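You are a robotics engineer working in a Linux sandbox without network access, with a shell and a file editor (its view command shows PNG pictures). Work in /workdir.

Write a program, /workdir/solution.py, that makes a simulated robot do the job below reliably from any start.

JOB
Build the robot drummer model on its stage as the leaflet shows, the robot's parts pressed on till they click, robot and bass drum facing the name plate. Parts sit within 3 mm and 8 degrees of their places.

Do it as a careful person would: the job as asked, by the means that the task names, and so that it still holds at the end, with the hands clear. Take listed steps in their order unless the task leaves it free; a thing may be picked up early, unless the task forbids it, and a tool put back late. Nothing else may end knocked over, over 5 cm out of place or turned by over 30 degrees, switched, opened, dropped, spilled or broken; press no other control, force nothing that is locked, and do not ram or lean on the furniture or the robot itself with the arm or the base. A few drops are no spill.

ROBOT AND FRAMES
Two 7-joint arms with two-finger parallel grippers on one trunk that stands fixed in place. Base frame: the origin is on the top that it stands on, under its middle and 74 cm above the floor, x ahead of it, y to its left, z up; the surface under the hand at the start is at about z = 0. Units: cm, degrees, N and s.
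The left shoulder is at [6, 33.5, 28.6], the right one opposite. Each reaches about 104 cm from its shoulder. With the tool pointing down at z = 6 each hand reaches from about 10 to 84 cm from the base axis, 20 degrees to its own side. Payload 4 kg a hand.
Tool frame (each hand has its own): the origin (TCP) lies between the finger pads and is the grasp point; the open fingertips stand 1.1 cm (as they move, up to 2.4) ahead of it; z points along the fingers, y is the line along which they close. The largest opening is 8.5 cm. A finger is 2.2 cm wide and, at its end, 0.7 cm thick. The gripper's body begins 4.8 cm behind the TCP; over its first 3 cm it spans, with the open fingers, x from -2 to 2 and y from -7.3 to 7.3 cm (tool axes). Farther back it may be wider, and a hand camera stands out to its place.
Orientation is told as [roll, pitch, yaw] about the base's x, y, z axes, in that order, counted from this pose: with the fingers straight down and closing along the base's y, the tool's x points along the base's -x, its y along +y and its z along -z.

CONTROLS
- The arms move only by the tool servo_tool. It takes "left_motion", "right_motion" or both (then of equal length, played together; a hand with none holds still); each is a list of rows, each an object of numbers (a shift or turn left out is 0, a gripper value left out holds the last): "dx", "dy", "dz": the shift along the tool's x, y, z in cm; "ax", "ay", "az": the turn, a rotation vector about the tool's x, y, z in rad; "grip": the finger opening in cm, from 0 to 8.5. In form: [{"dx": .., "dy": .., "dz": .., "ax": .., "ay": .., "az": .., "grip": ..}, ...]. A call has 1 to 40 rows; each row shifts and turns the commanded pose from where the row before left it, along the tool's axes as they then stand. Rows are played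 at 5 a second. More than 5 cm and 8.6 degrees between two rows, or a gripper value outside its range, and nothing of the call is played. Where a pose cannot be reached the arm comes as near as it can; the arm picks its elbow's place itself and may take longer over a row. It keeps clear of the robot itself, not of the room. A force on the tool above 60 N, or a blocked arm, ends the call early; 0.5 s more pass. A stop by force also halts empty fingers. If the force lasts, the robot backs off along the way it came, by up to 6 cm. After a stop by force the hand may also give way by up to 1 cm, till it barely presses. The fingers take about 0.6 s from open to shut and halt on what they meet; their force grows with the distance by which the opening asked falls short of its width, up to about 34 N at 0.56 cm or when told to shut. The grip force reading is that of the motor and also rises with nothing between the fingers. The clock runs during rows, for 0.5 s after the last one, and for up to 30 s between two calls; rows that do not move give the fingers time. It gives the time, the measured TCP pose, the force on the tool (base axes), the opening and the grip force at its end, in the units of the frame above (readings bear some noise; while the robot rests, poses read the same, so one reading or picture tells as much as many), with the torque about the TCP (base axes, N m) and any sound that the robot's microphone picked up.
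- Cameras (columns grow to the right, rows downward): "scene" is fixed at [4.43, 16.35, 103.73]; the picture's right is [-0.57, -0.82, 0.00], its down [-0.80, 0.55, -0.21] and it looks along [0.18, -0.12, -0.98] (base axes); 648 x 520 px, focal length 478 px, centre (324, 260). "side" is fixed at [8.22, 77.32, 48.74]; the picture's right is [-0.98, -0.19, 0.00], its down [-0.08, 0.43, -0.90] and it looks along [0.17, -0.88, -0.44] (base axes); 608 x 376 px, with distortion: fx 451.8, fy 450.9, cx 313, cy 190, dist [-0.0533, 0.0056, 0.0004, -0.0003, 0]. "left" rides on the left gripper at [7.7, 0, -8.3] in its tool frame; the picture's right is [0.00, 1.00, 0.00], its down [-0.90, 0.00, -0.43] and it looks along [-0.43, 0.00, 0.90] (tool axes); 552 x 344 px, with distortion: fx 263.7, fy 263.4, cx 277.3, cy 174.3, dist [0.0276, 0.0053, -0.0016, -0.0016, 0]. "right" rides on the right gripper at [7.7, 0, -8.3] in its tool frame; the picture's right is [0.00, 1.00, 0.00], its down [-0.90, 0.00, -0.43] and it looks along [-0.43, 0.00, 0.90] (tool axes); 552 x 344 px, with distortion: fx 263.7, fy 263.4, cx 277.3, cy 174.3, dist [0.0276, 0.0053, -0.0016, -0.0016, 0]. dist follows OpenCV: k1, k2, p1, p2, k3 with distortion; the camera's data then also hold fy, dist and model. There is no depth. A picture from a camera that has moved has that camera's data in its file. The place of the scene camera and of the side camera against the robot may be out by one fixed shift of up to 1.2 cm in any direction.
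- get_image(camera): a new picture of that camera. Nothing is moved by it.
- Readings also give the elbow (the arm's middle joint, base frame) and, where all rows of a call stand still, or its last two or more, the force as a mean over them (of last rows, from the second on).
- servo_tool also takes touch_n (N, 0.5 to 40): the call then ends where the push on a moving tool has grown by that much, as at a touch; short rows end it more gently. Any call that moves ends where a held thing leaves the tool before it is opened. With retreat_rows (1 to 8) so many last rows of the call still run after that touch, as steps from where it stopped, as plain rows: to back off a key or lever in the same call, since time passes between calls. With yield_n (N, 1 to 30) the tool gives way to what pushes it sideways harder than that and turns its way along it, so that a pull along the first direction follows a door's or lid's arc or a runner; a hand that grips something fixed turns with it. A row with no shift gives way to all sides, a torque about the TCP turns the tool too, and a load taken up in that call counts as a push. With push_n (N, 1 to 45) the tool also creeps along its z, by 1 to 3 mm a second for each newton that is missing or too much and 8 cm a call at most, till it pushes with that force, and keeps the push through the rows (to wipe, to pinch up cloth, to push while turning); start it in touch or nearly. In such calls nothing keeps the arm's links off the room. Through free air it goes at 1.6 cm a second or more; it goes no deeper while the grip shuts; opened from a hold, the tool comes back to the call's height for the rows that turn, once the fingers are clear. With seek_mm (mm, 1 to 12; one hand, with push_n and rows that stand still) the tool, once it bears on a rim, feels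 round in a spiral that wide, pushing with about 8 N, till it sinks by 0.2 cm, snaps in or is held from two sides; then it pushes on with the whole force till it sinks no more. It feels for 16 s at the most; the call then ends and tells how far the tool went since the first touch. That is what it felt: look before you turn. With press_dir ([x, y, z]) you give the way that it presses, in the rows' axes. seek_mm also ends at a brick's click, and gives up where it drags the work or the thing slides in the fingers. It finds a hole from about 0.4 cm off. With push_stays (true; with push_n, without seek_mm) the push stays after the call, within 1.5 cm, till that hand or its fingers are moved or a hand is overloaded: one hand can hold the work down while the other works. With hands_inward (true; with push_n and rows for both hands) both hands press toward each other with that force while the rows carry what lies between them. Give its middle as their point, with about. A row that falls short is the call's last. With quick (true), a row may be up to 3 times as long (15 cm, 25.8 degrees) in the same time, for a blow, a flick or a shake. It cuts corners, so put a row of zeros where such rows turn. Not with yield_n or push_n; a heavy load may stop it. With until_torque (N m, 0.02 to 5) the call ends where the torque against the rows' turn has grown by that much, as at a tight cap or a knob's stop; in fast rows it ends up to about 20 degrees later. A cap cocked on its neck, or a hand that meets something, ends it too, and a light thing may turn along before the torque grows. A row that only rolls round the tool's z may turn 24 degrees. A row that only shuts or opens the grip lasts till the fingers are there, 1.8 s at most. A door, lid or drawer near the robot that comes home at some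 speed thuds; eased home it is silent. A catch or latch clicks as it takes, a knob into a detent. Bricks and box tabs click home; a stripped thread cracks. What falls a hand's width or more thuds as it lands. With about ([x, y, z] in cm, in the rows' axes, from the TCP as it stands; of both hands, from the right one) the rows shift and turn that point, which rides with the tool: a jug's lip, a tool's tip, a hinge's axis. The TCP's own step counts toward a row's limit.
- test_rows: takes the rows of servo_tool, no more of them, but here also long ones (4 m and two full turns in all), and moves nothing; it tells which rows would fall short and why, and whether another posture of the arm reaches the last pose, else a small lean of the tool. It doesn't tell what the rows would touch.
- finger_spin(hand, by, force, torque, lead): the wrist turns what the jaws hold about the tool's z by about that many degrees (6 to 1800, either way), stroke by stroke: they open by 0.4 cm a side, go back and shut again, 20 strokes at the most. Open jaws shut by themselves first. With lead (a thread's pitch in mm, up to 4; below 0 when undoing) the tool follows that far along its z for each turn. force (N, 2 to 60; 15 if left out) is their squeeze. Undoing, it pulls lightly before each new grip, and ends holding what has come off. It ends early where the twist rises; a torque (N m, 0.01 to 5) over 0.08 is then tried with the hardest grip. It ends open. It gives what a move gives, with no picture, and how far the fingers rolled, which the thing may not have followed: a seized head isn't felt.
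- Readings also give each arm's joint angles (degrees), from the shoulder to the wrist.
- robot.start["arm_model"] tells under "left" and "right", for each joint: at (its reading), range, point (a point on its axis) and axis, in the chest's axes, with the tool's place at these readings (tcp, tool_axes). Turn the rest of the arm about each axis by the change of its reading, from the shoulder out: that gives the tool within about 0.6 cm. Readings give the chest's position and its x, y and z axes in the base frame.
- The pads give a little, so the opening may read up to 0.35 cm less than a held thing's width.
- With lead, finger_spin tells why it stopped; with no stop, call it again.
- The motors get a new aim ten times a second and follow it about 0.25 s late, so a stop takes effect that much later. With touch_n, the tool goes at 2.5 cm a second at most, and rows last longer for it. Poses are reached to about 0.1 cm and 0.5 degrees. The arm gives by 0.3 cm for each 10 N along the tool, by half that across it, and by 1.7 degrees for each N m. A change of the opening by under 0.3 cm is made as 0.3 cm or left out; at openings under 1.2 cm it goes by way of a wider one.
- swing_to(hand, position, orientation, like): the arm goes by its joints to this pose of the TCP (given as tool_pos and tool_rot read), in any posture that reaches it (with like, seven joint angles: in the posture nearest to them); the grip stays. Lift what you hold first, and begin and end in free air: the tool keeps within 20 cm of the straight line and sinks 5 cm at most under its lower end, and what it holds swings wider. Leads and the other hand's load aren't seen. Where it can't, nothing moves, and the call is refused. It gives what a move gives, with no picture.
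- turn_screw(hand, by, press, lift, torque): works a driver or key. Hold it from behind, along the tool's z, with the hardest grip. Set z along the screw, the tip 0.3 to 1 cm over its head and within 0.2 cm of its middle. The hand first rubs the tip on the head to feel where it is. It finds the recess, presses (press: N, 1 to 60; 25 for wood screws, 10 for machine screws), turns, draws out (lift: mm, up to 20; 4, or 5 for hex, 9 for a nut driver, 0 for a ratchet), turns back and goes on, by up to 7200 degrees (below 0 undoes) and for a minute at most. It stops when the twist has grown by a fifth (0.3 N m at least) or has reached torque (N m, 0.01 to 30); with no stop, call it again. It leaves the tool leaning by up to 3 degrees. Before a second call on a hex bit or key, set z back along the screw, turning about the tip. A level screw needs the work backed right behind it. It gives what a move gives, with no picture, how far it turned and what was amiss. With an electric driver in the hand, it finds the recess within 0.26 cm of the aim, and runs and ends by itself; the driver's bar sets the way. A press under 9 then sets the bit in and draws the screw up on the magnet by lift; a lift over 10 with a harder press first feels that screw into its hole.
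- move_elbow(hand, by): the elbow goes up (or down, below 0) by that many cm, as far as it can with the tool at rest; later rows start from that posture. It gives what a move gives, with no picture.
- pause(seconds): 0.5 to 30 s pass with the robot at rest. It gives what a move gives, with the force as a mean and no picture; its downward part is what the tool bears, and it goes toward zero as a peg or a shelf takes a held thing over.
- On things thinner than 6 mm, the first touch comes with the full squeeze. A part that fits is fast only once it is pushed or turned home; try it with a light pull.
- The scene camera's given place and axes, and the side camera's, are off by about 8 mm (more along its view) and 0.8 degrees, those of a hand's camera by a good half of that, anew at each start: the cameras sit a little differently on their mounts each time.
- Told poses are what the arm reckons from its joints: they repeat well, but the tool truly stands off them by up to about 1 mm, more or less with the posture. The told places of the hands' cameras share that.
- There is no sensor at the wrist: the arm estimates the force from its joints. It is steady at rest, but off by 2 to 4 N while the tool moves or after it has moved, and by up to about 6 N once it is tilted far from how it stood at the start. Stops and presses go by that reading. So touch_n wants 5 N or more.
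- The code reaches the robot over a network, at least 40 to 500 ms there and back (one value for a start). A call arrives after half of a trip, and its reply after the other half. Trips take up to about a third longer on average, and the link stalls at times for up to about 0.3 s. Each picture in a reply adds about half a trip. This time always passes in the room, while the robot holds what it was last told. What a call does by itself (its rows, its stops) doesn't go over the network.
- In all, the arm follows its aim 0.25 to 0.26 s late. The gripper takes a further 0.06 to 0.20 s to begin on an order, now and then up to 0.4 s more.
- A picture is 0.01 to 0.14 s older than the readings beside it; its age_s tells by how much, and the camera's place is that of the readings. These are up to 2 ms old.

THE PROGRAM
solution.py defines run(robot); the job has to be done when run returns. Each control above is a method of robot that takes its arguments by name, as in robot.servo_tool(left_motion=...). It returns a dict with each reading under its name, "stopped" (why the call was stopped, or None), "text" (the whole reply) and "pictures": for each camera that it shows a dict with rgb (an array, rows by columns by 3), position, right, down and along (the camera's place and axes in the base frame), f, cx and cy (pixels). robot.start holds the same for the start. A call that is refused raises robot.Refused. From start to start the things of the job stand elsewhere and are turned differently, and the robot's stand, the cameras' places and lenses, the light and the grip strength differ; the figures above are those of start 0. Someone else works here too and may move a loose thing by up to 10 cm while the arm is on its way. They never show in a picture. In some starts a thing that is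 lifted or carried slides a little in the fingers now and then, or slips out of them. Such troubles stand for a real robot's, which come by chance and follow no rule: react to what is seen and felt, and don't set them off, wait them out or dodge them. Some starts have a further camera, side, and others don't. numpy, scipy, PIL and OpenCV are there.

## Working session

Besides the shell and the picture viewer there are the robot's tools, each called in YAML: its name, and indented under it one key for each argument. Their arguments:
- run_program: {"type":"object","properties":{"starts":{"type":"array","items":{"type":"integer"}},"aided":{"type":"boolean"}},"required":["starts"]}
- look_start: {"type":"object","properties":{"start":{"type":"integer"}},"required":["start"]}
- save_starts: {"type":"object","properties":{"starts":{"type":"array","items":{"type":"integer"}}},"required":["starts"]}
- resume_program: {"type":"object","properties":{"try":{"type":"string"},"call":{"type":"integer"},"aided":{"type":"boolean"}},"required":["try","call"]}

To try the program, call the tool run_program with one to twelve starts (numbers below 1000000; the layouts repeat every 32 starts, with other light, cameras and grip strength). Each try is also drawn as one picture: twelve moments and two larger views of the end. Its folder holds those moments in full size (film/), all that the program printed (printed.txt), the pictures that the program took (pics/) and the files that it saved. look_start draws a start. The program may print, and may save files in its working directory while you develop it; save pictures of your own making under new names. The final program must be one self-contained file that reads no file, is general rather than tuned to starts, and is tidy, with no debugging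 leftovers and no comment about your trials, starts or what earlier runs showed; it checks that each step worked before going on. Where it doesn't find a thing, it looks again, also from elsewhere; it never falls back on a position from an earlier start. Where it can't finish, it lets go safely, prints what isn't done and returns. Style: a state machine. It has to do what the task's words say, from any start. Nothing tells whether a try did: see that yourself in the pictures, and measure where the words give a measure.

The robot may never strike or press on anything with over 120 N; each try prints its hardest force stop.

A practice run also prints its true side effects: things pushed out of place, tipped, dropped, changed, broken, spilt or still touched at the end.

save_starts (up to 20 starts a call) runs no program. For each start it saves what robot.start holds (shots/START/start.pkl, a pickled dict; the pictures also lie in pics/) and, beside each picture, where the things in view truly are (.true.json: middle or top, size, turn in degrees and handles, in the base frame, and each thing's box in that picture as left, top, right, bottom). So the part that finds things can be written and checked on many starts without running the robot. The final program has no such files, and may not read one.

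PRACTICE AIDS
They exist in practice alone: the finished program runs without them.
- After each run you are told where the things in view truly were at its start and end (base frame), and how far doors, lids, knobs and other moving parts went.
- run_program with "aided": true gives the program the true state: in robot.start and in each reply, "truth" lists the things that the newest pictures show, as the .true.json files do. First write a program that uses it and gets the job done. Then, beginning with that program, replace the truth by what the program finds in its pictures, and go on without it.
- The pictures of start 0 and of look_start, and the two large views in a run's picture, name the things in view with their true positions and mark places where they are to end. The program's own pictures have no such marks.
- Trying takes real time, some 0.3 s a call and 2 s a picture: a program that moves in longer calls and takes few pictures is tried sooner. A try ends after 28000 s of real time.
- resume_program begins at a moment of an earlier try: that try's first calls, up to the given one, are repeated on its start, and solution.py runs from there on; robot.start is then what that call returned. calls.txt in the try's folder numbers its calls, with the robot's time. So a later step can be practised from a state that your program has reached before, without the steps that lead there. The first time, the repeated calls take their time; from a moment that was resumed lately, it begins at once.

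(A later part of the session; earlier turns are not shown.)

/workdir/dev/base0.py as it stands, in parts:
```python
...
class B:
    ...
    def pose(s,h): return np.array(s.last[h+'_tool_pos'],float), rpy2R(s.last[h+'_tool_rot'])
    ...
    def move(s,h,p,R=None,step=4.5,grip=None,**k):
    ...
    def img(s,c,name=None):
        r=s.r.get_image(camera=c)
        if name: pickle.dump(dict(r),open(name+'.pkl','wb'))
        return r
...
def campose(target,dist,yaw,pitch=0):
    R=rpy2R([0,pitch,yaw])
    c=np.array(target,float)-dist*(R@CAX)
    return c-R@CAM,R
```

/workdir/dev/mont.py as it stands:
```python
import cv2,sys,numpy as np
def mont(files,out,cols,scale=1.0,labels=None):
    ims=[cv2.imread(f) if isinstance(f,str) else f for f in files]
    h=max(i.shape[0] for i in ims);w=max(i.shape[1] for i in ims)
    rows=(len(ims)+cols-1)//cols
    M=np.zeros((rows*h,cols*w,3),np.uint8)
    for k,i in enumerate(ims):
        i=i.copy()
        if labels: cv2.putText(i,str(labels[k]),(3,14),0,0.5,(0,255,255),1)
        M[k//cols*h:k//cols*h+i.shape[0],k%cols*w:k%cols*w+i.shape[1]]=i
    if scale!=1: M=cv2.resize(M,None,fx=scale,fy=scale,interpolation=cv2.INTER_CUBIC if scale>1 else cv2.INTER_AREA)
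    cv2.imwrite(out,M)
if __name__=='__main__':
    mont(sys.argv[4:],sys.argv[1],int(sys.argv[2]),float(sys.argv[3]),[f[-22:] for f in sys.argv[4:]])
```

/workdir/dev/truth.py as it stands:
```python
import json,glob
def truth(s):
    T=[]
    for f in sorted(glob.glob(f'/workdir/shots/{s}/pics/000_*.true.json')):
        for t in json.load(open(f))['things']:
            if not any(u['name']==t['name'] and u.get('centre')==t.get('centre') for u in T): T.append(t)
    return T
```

```bash
cd /workdir; ls runs/004_start14 runs/004_start14/pics; cat runs/004_start14/calls.txt | head -8; head -30 runs/004_start14/printed.txt; python3 - <<'E'
import sys,glob,cv2; sys.path.insert(0,'dev')
from mont import mont
f=sorted(glob.glob('runs/004_start14/pics/*right.png'))
f=[x for x in f if '000_' not in x]
ims=[cv2.rotate(cv2.imread(x),cv2.ROTATE_180) for x in f]
mont(ims,'tmp/a.png',4,1,[x[-14:] for x in f])
E
```

```text
runs/004_start14:
calls.txt
film
film.png
pics
printed.txt
solution.py

runs/004_start14/pics:
000_left.json
000_left.png
000_right.json
000_right.png
000_scene.json
000_scene.png
000_side.json
000_side.png
005_right.json
005_right.png
007_right.json
007_right.png
009_right.json
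009_right.png
012_right.json
012_right.png
014_right.json
014_right.png
016_right.json
016_right.png
019_right.json
019_right.png
021_right.json
021_right.png
023_right.json
023_right.png
026_right.json
026_right.png
028_right.json
028_right.png
030_right.json
030_right.png
1 2.6 s servo_tool
2 4.5 s servo_tool
3 6.8 s servo_tool
4 7.2 s get_image
5 9.0 s servo_tool
6 9.5 s get_image
7 11.3 s servo_tool
8 11.7 s get_image
left t 2.6 [35 35 30] err [ 0.    0.   -0.07] aerr 0.20 F [1.4, -0.1, 0.5] w 8.53 J [-87.1, 7.8, -89.3, 107.8, 8.2, 72.2, 175.3]
clock: 2.6
left_tool_pos: [35.0, 35.0, 29.93]
left_tool_rot: [0.0, -0.2, 0.0]
left_contact_force: [1.4, -0.1, 0.5]
left_torque: [-0.01, 0.17, 0.01]
left_width: 8.53
left_gripper_force: 0.2
left_joint angles: [-87.1, 7.8, -89.3, 107.8, 8.2, 72.2, 175.3]
left_elbow: [5.1, 38.11, 70.4]
right_tool_pos: [51.48, -17.3, 22.79]
right_tool_rot: [0.1, 0.0, 0.0]
right_contact_force: [-0.2, 0.0, -0.2]
right_torque: [0.0, -0.01, 0.01]
right_width: 8.53
right_gripper_force: 0.1
right_joint angles: [-7.8, 34.1, -44.4, 84.8, 24.4, 71.1, 140.3]
right_elbow: [28.9, -36.9, 63.69]
left joints allow a turn about the tool's z of: [70.0, -360.0]
chest position: [0.01, 0.0, 28.59]
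chest axes: [[1.0, 0.0, 0.0], [0.0, 1.0, 0.0], [0.0, 0.0, 1.0]]
dict_keys(['stopped', 'text', 'clock', 'left_tool_pos', 'left_tool_rot', 'left_contact_force', 'left_torque', 'left_width', 'left_gripper_force', 'left_joint angles', 'left_elbow', 'right_tool_pos', 'right_tool_rot', 'right_contact_force', 'right_torque', 'right_width', 'right_gripper_force', 'right_joint angles', 'right_elbow', "left joints allow a turn about the tool's z of", 'chest position', 'chest axes', 'pictures']) dict_keys([])
right t 4.5 [ 40 -10  28] err [-0.02  0.07  0.03] aerr 0.10 F [1.3, -0.7, -1.1] w 8.53 J [-0.8, 22.5, -49.4, 92.1, 17.7, 73.6, 128.5]
right t 6.8 [ 65.66 -19.4   24.47] err [ 0.06 -0.07 -0.13] aerr 0.54 F [-1.9, -0.5, 0.2] w 8.53 J [-6.9, 32.4, -37.2, 88.5, 42.4, 44.9, 133.2]
right t 9.0 [65.66 -9.4  24.47] err [0.   0.06 0.08] aerr 0.72 F [-0.3, -0.9, 0.0] w 8.53 J [8.1, 35.9, -33.7, 81.4, 46.1, 50.5, 122.1]
right t 11.3 [65.66  0.6  24.47] err [-0.1   0.   -0.03] aerr 0.23 F [-1.8, -1.0, -0.1] w 8.53 J [20.8, 42.7, -32.1, 68.1, 47.0, 59.5, 118.6]
right t 13.5 [65.66 10.6  24.47] err [ 0.01 -0.08 -0.06] aerr 0.35 F [-0.4, -0.8, 0.2] w 8.53 J [33.2, 52.0, -30.1, 48.4, 47.6, 69.5, 119.1]
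right t 15.7 [60.36 10.6  17.19] err [0.01 0.   0.09] aerr 0.51 F [-0.6, 0.4, -0.2] w 8.53 J [34.8, 49.3, -26.9, 67.9, 51.7, 57.0, 104.1]
right t 17.8 [60.36  0.6  17.19] err [ 0.05  0.08 -0.1 ] aerr 0.20 F [-0.6, 0.3, -0.7] w 8.53 J [24.3, 41.2, -27.0, 84.7, 52.6, 47.1, 104.2]
right t 20.0 [60.36 -9.4  17.19] err [-0.02  0.01  0.08] aerr 0.20 F [-0.7, 0.4, -0.9] w 8.53 J [12.5, 34.6, -27.4, 97.2, 53.1, 38.1, 108.3]
```

View /workdir/tmp/a.png

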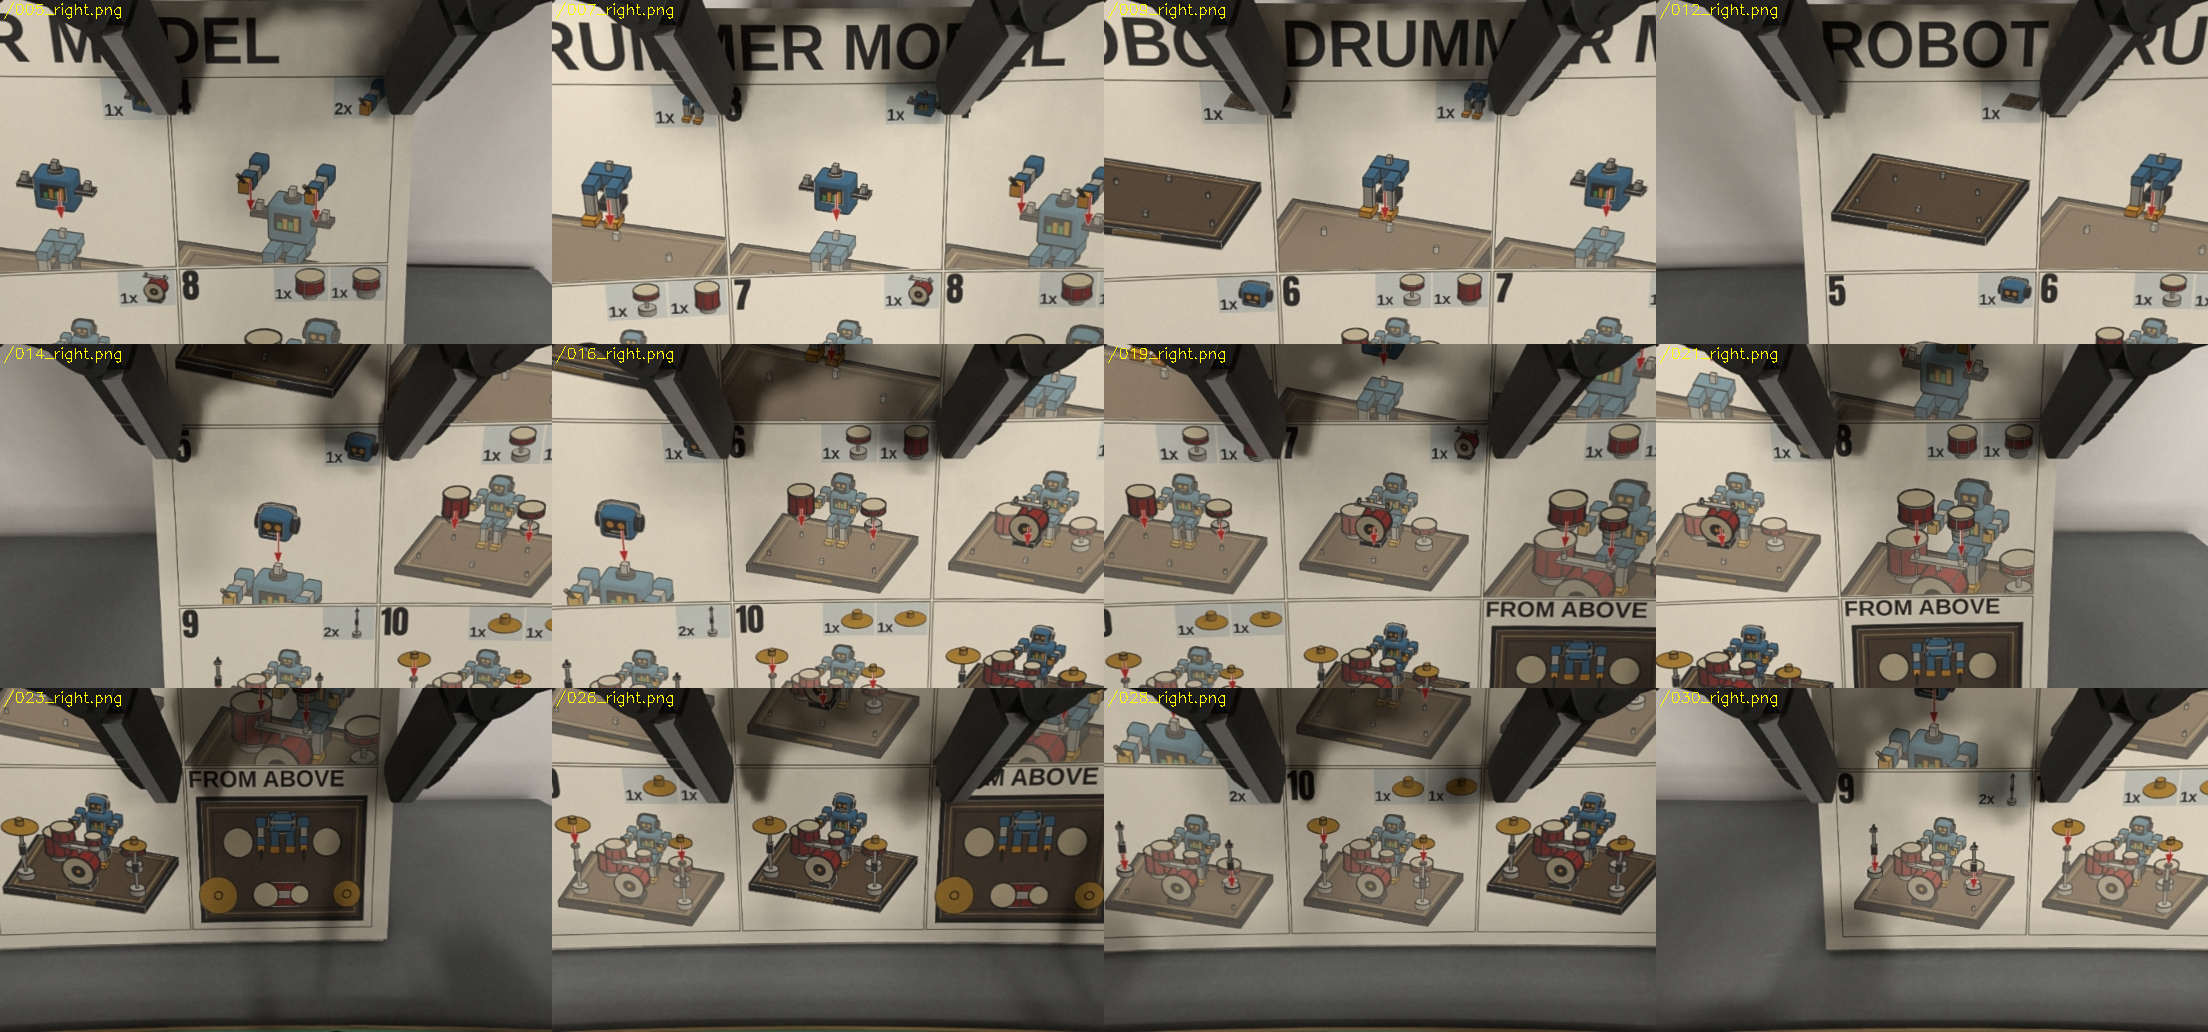

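```bash
cd /workdir; python3 - <<'E'
import sys,glob,cv2; sys.path.insert(0,'dev')
from mont import mont
def L(n): return cv2.rotate(cv2.imread(f'runs/004_start14/pics/{n:03d}_right.png'),cv2.ROTATE_180)[70:290,165:395]
ims=[L(n) for n in (12,9,7,5,14,16,19,21,30,28,26,23)]
mont(ims,'tmp/a.png',4,2.2)
E
```

```text
(no output)
```

View /workdir/tmp/a.png

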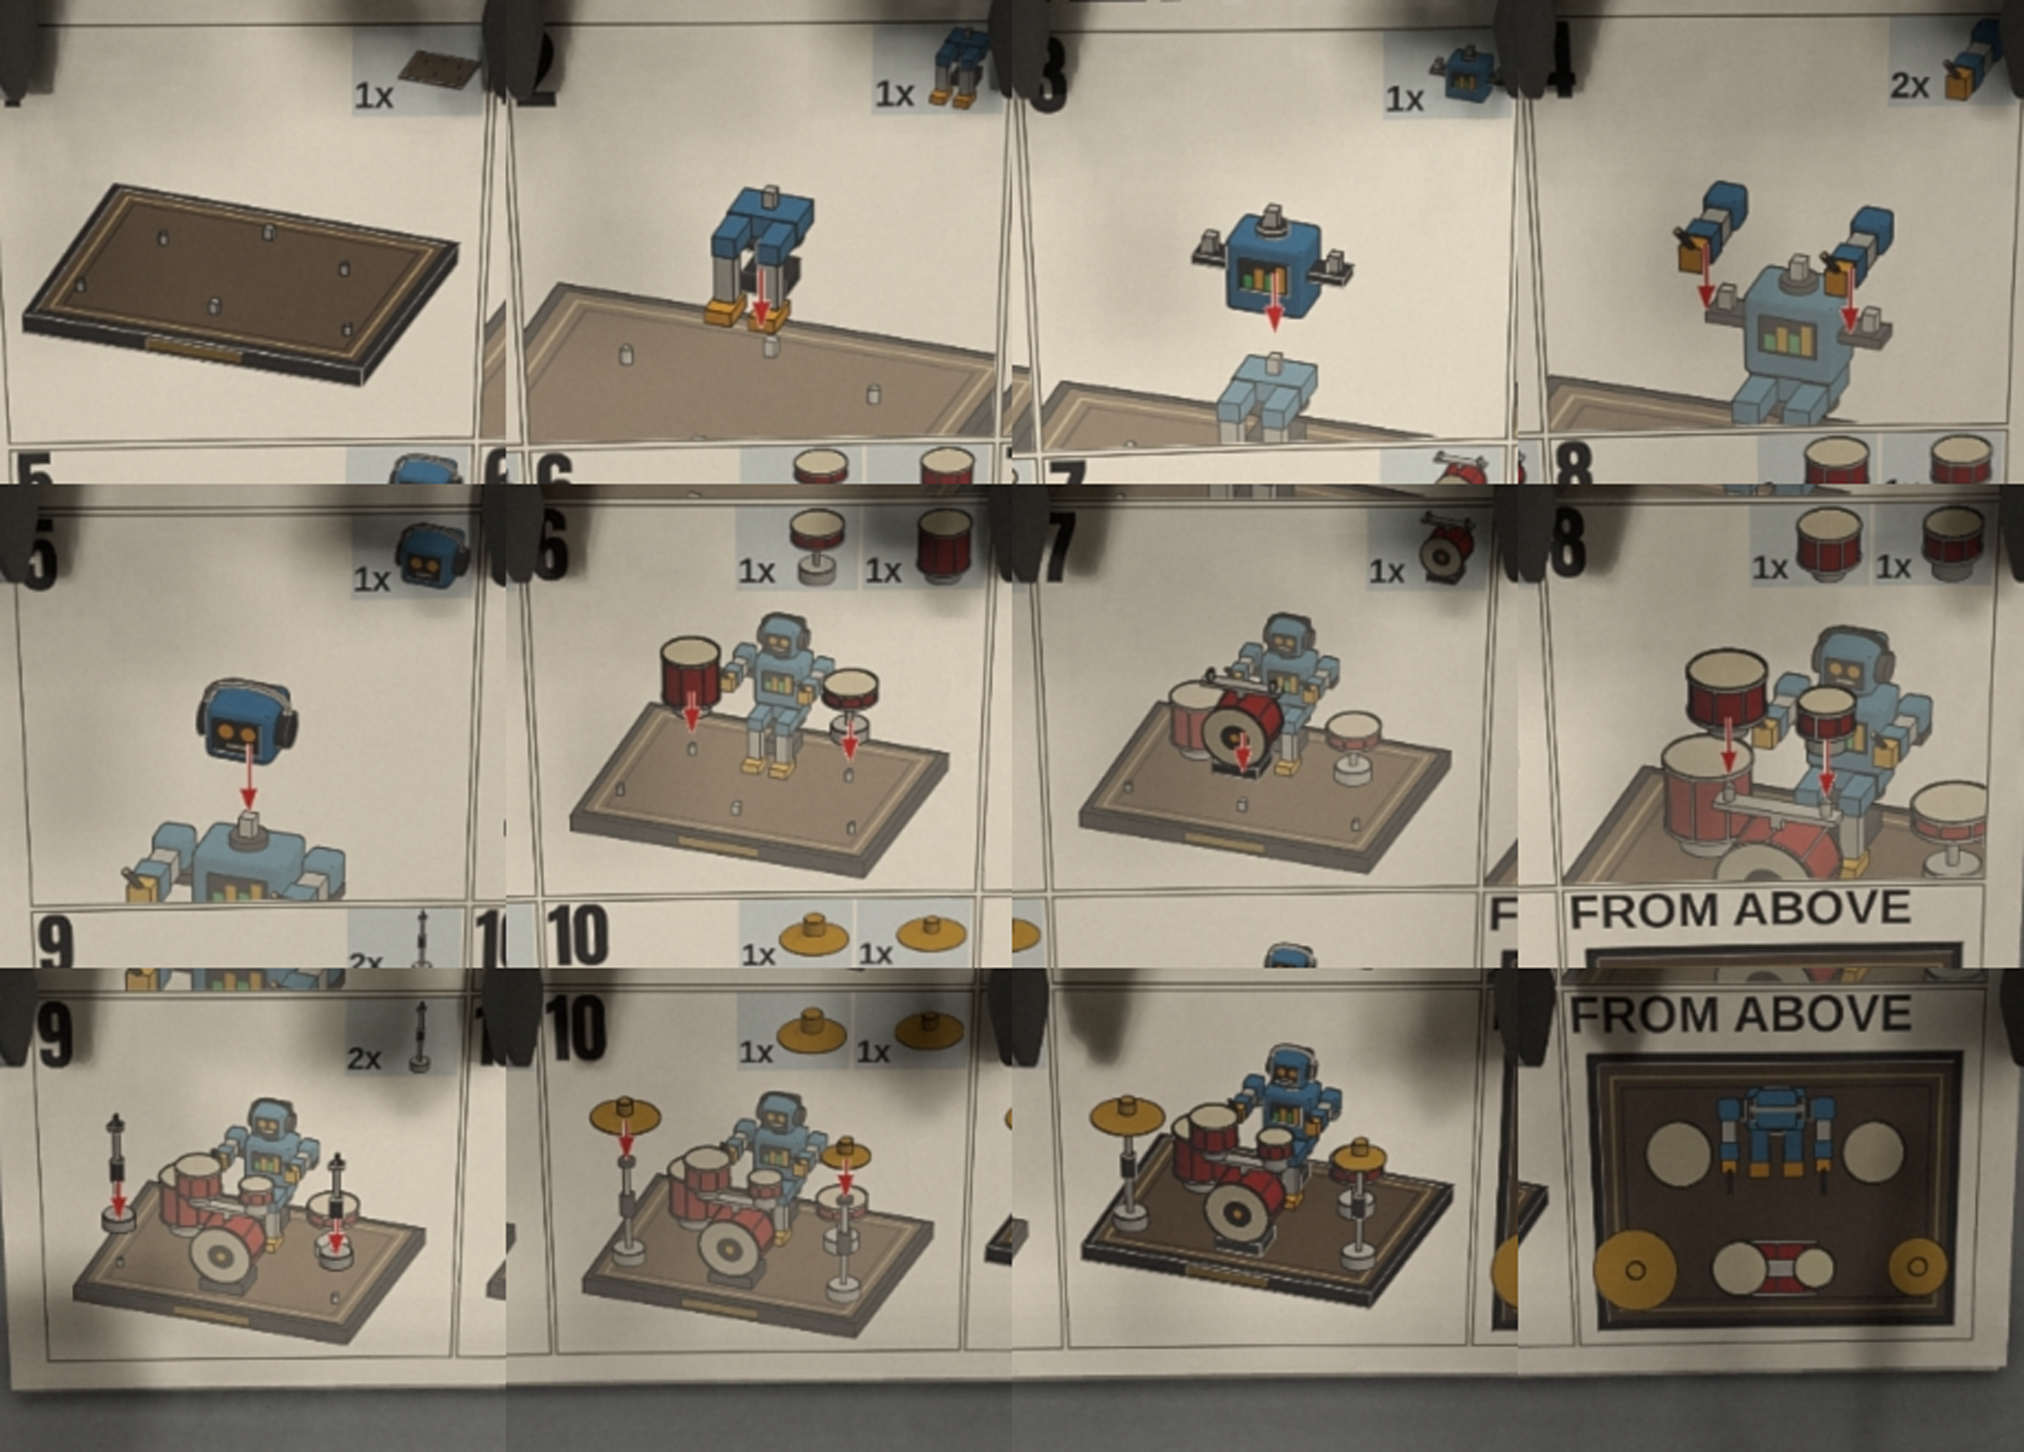

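```bash
cd /workdir; cat > dev/cam.py <<'E'
import numpy as np, cv2
def proj(c,P):
    P=np.asarray(P,float)-np.asarray(c['position'])
    z=P@np.asarray(c['along']); x=P@np.asarray(c['right'])/z; y=P@np.asarray(c['down'])/z
    if 'dist' in c:
        k1,k2,p1,p2,k3=c['dist']; r2=x*x+y*y; g=1+k1*r2+k2*r2*r2+k3*r2**3
        x,y=x*g+2*p1*x*y+p2*(r2+2*x*x),y*g+p1*(r2+2*y*y)+2*p2*x*y
    return np.stack([c['f']*x+c['cx'],c.get('fy',c['f'])*y+c['cy']],-1)
E
python3 - <<'E'
import sys,pickle,cv2,numpy as np; sys.path.insert(0,'dev')
from mont import mont
from cam import proj
from truth import truth
ims=[]
for s in range(32):
    d=pickle.load(open(f'shots/{s}/start.pkl','rb'))
    L=[t for t in truth(s) if 'leaflet' in t['name']]
    c=np.array(L[0]['centre']) if L else np.array([63,-2.5,13.3])
    up=np.array([19.3,0,26.5]);up/=np.linalg.norm(up)
    U,V=np.meshgrid(np.linspace(23,-23,345),np.linspace(8,-17,190))
    P=c+V[...,None]*up+U[...,None]*np.array([0,1,0])
    cam=d['pictures']['scene']
    uv=proj(cam,P).astype(np.float32)
    ims.append(cv2.remap(cam['rgb'][...,::-1],uv[...,0],uv[...,1],cv2.INTER_CUBIC))
mont(ims,'tmp/b.png',6,1,list(range(32)))
E
```

```text
(no output)
```

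View /workdir/tmp/b.png

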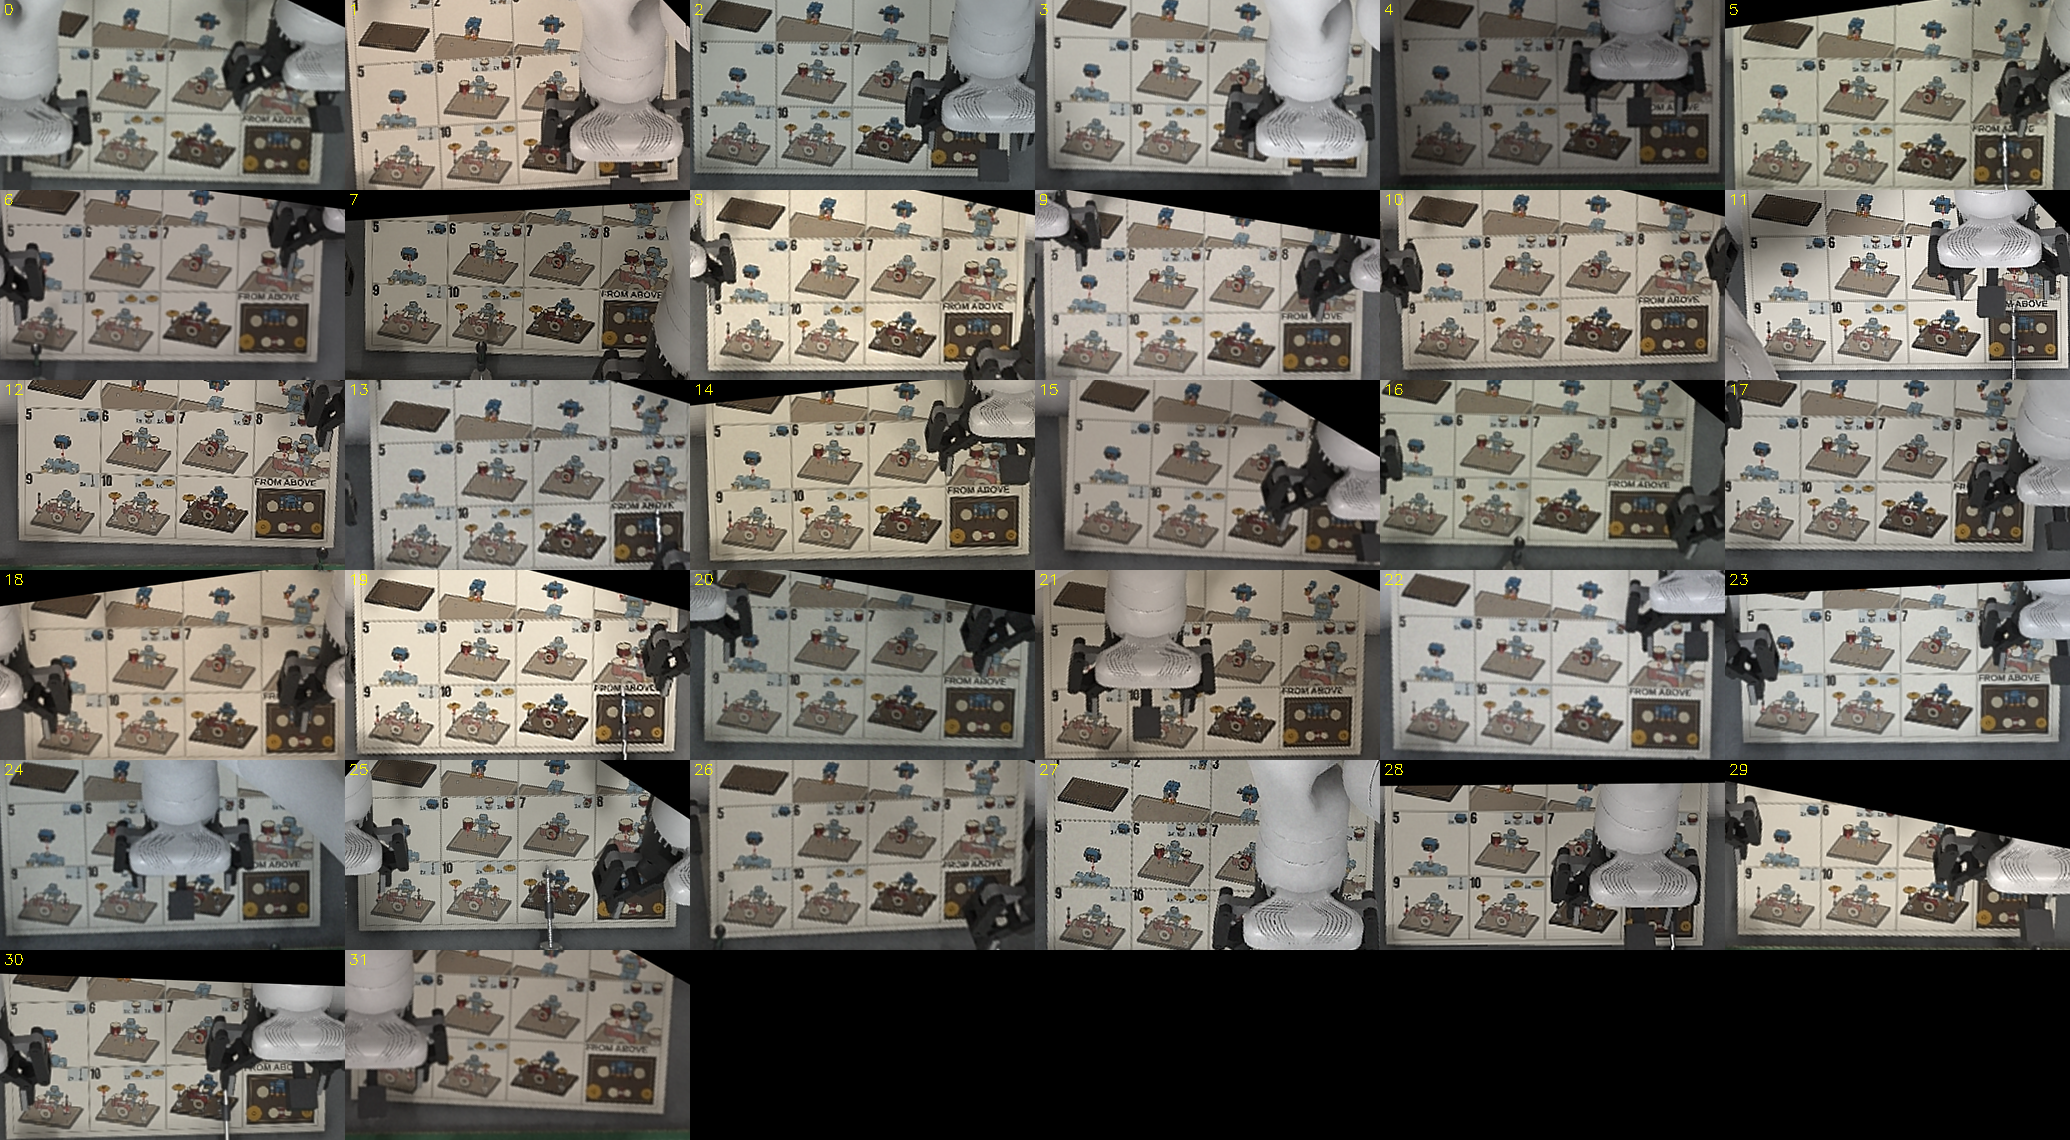

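```bash
cd /workdir; cat dev/base0.py > solution.py; cat >> solution.py <<'E'
def run(robot):
    b=B(robot)
    t0=time.time()
    b.move('left',[40,35,30],[0,0,0])
    print(b.last['text'])
    b.move('right',[35,-25,25],[0,0,0])
    # legs, torso, arms, head from the robot side
    for tgt,d,yaw,pitch in [([43.5,-31,5],19,0,0),([43.5,-31,5],20,0,-25),([43.5,-31,5],20,45,-15),([43.5,-33,5],20,90,-20),([43.5,-33,5],20,135,-10),([43.5,-31,5],20,180,-10),
        ([28.2,-25,2.5],16,180,-10),([28.2,-27,2.5],15,135,-10),([28.2,-28,2.5],15,90,-25),([28.2,-28,2.5],15,90,20),([26,-28,2.5],15,45,0),([26,-27,2.5],15,0,0),([26,-27,2.5],15,0,25),([26,-27,2.5],15,-45,0),([26,-25,2.5],15,-90,0)]:
        p,R=campose(tgt,d,yaw,pitch)
        q,_=b.pose('right')
        b.move('right',[q[0],q[1],20])
        b.move('right',[p[0],p[1],20],R)
        b.move('right',p,R)
        r=b.img('right')
        print('wall',time.time()-t0)
    print(b.last['text'])
E
```

```text
(no output)
```

run_program:
  starts: [14]

```text
start 14: the program ran to its end; ended at 101 s after 62 calls; force stops 0; side effects: none; picture: runs/005_start14/film.png
truly, at the start (base frame, cm): model stage middle [37.3, -2.5, 2.2], turned -90.0 degrees; model bass drum middle [42.8, 17.5, 5.3], turned -90.0 degrees; small model tom middle [13.8, 4.0, 1.4], turned -123.0 degrees; large model tom middle [24.5, 40.6, 2.0], turned 179.0 degrees; model floor tom middle [43.3, 30.0, 3.5], turned -90.0 degrees; model snare drum middle [33.3, 23.5, 3.4], turned -90.0 degrees; model cymbal stand middle [33.3, 14.5, 6.3], turned -90.0 degrees; large model cymbal middle [20.6, 21.5, 1.7], turned 56.0 degrees; model cymbal stand middle [45.3, -19.5, 6.3], turned -90.0 degrees; small model cymbal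 middle [13.1, -7.0, 0.8], turned 16.0 degrees; seated robot legs middle [43.4, -35.5, 3.7], turned -90.0 degrees; robot torso middle [43.8, -27.0, 3.6], turned -90.0 degrees; robot arm middle [28.2, -21.5, 2.4], turned -90.0 degrees; robot arm middle [28.2, -29.0, 2.4], turned -90.0 degrees; robot head middle [21.0, -29.3, 2.2], turned -10.0 degrees; drummer leaflet middle [63.3, -4.4, 13.3], turned -89.0 degrees
truly, at the end (base frame, cm): model stage middle [37.3, -2.5, 2.2], turned -90.0 degrees; model bass drum middle [42.8, 17.5, 5.3], turned -90.0 degrees; small model tom middle [13.8, 4.0, 1.4], turned -123.0 degrees; large model tom middle [24.5, 40.6, 2.0], turned 179.0 degrees; model floor tom middle [43.3, 30.0, 3.5], turned -90.0 degrees; model snare drum middle [33.3, 23.5, 3.4], turned -90.0 degrees; model cymbal stand middle [33.3, 14.5, 6.3], turned -90.0 degrees; large model cymbal middle [20.6, 21.5, 1.7], turned 56.0 degrees; model cymbal stand middle [45.3, -19.5, 6.3], turned -90.0 degrees; small model cymbal middle [13.1, -7.0, 0.8], turned 16.0 degrees; seated robot legs middle [43.4, -35.5, 3.7], turned -90.0 degrees; robot torso middle [43.8, -27.0, 3.6], turned -90.0 degrees; robot arm middle [28.2, -21.5, 2.4], turned -90.0 degrees; robot arm middle [28.2, -29.0, 2.4], turned -90.0 degrees; robot head middle [21.0, -29.3, 2.2], turned -10.0 degrees; green project board middle [34.3, -2.5, 0.5], turned -90.0 degrees
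0, 0.5, -1.6] w 8.53 J [141.2, -66.8, 49.9, 133.9, 45.5, 98.9, 118.0]
right t 69.9 [ 27.24 -27.    20.  ] err [0.01 0.02 0.02] aerr 0.17 F [0.6, 0.3, -1.1] w 8.53 J [132.0, -56.4, 58.0, 133.3, 44.9, 86.7, 86.1]
right t 76.3 [ 27.24 -27.     7.74] err [0.04 0.05 0.04] aerr 0.24 F [-0.1, 0.5, -0.2] w 8.53 J [16.8, 17.5, 1.5, 144.9, -1.3, 17.7, 165.7]
wall 62.39243841171265
right t 78.7 [ 27.28 -26.95  20.  ] err [-0.09 -0.06  0.  ] aerr 0.14 F [0.7, -0.7, -1.0] w 8.53 J [16.2, -3.4, 0.8, 132.1, 0.1, 51.3, 164.3]
right t 80.3 [ 29.34 -27.    20.  ] err [ 0.03 -0.02 -0.04] aerr 0.23 F [0.6, -0.4, 0.0] w 8.53 J [12.0, 18.3, 3.7, 112.6, -4.8, 74.3, 174.0]
right t 82.6 [ 29.34 -27.     6.72] err [0.06 0.09 0.08] aerr 0.42 F [1.7, 0.1, 0.1] w 8.53 J [-2.2, 35.5, -15.4, 120.5, 4.5, 49.4, 164.1]
wall 67.03889489173889
right t 84.7 [ 29.4  -26.91  20.  ] err [ 0.05 -0.02  0.04] aerr 0.40 F [1.5, -0.6, -1.5] w 8.53 J [-9.0, 19.6, -23.2, 112.2, 1.3, 73.3, 164.9]
right t 87.0 [ 26.88 -27.88  20.  ] err [0.06 0.06 0.01] aerr 0.57 F [1.5, 0.1, -0.2] w 8.53 J [-8.3, -3.4, -20.3, 131.8, -1.6, 52.0, 124.0]
right t 90.9 [ 26.88 -27.88   7.74] err [ 0.02 -0.08 -0.07] aerr 0.10 F [-0.2, -1.2, -1.4] w 8.53 J [-20.6, 23.6, -43.0, 145.0, 43.5, 23.3, 74.0]
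wall 72.89153504371643
right t 93.9 [ 26.9  -27.96  20.  ] err [-0.05  0.04  0.07] aerr 0.14 F [0.1, -0.5, -2.4] w 8.53 J [-89.2, 9.8, -107.9, 131.4, 11.8, 52.2, 108.7]
right t 96.0 [ 26.   -26.24  20.  ] err [ 0.01  0.02 -0.08] aerr 0.46 F [0.7, -1.4, -0.3] w 8.53 J [-98.5, 6.1, -118.1, 131.8, 7.2, 51.6, 65.6]
right t 100.7 [ 26.   -26.24   7.74] err [ 0.04  0.09 -0.12] aerr 0.73 F [1.1, -0.7, -1.3] w 8.53 J [-34.3, 51.6, -85.1, 144.5, 67.8, 56.7, -11.7]
wall 79.75407838821411
clock: 100.7
left_tool_pos: [40.02, 34.96, 29.99]
left_tool_rot: [0.1, -0.1, 0.0]
left_contact_force: [1.3, -1.3, 0.5]
left_torque: [0.03, 0.13, 0.04]
left_width: 8.53
left_gripper_force: 0.0
left_joint angles: [-44.5, 9.4, -47.3, 100.9, 7.3, 72.7, 175.4]
left_elbow: [10.08, 37.99, 70.2]
right_tool_pos: [26.04, -26.15, 7.62]
right_tool_rot: [-0.7, 0.2, -90.0]
right_contact_force: [1.1, -0.7, -1.3]
right_torque: [-0.06, -0.04, 0.05]
right_width: 8.53
right_gripper_force: 0.0
right_joint angles: [-34.3, 51.6, -85.1, 144.5, 67.8, 56.7, -11.7]
right_elbow: [32.31, -52.3, 55.21]
right joints allow a turn about the tool's z of: [190.0, -200.0]
chest position: [0.01, 0.0, 28.59]
chest axes: [[1.0, -0.0002, -0.0001], [0.0002, 1.0, 0.0001], [0.0001, -0.0001, 1.0]]
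```

```bash
cd /workdir; cat > dev/pm.py <<'E'
import sys,glob,cv2; sys.path.insert(0,'/workdir/dev')
from mont import mont
run=sorted(glob.glob('/workdir/runs/*'))[-1] if sys.argv[1]=='last' else glob.glob('/workdir/runs/'+sys.argv[1]+'*')[0]
f=sorted(glob.glob(run+'/pics/*'+sys.argv[2]+'.png'),key=lambda x:int(x.split('/')[-1].split('_')[0]))
f=[x for x in f if '/000_' not in x]
if len(sys.argv)>5: f=eval('f['+sys.argv[5]+']')
ims=[cv2.rotate(cv2.imread(x),cv2.ROTATE_180) if 'left' in x or 'right' in x else cv2.imread(x) for x in f]
mont(ims,'/workdir/tmp/a.png',int(sys.argv[3]),float(sys.argv[4]),[x.split('/')[-1] for x in f])
print(run,len(f))
E
python3 dev/pm.py last right 4 1
```

```text
/workdir/runs/005_start14 15
```

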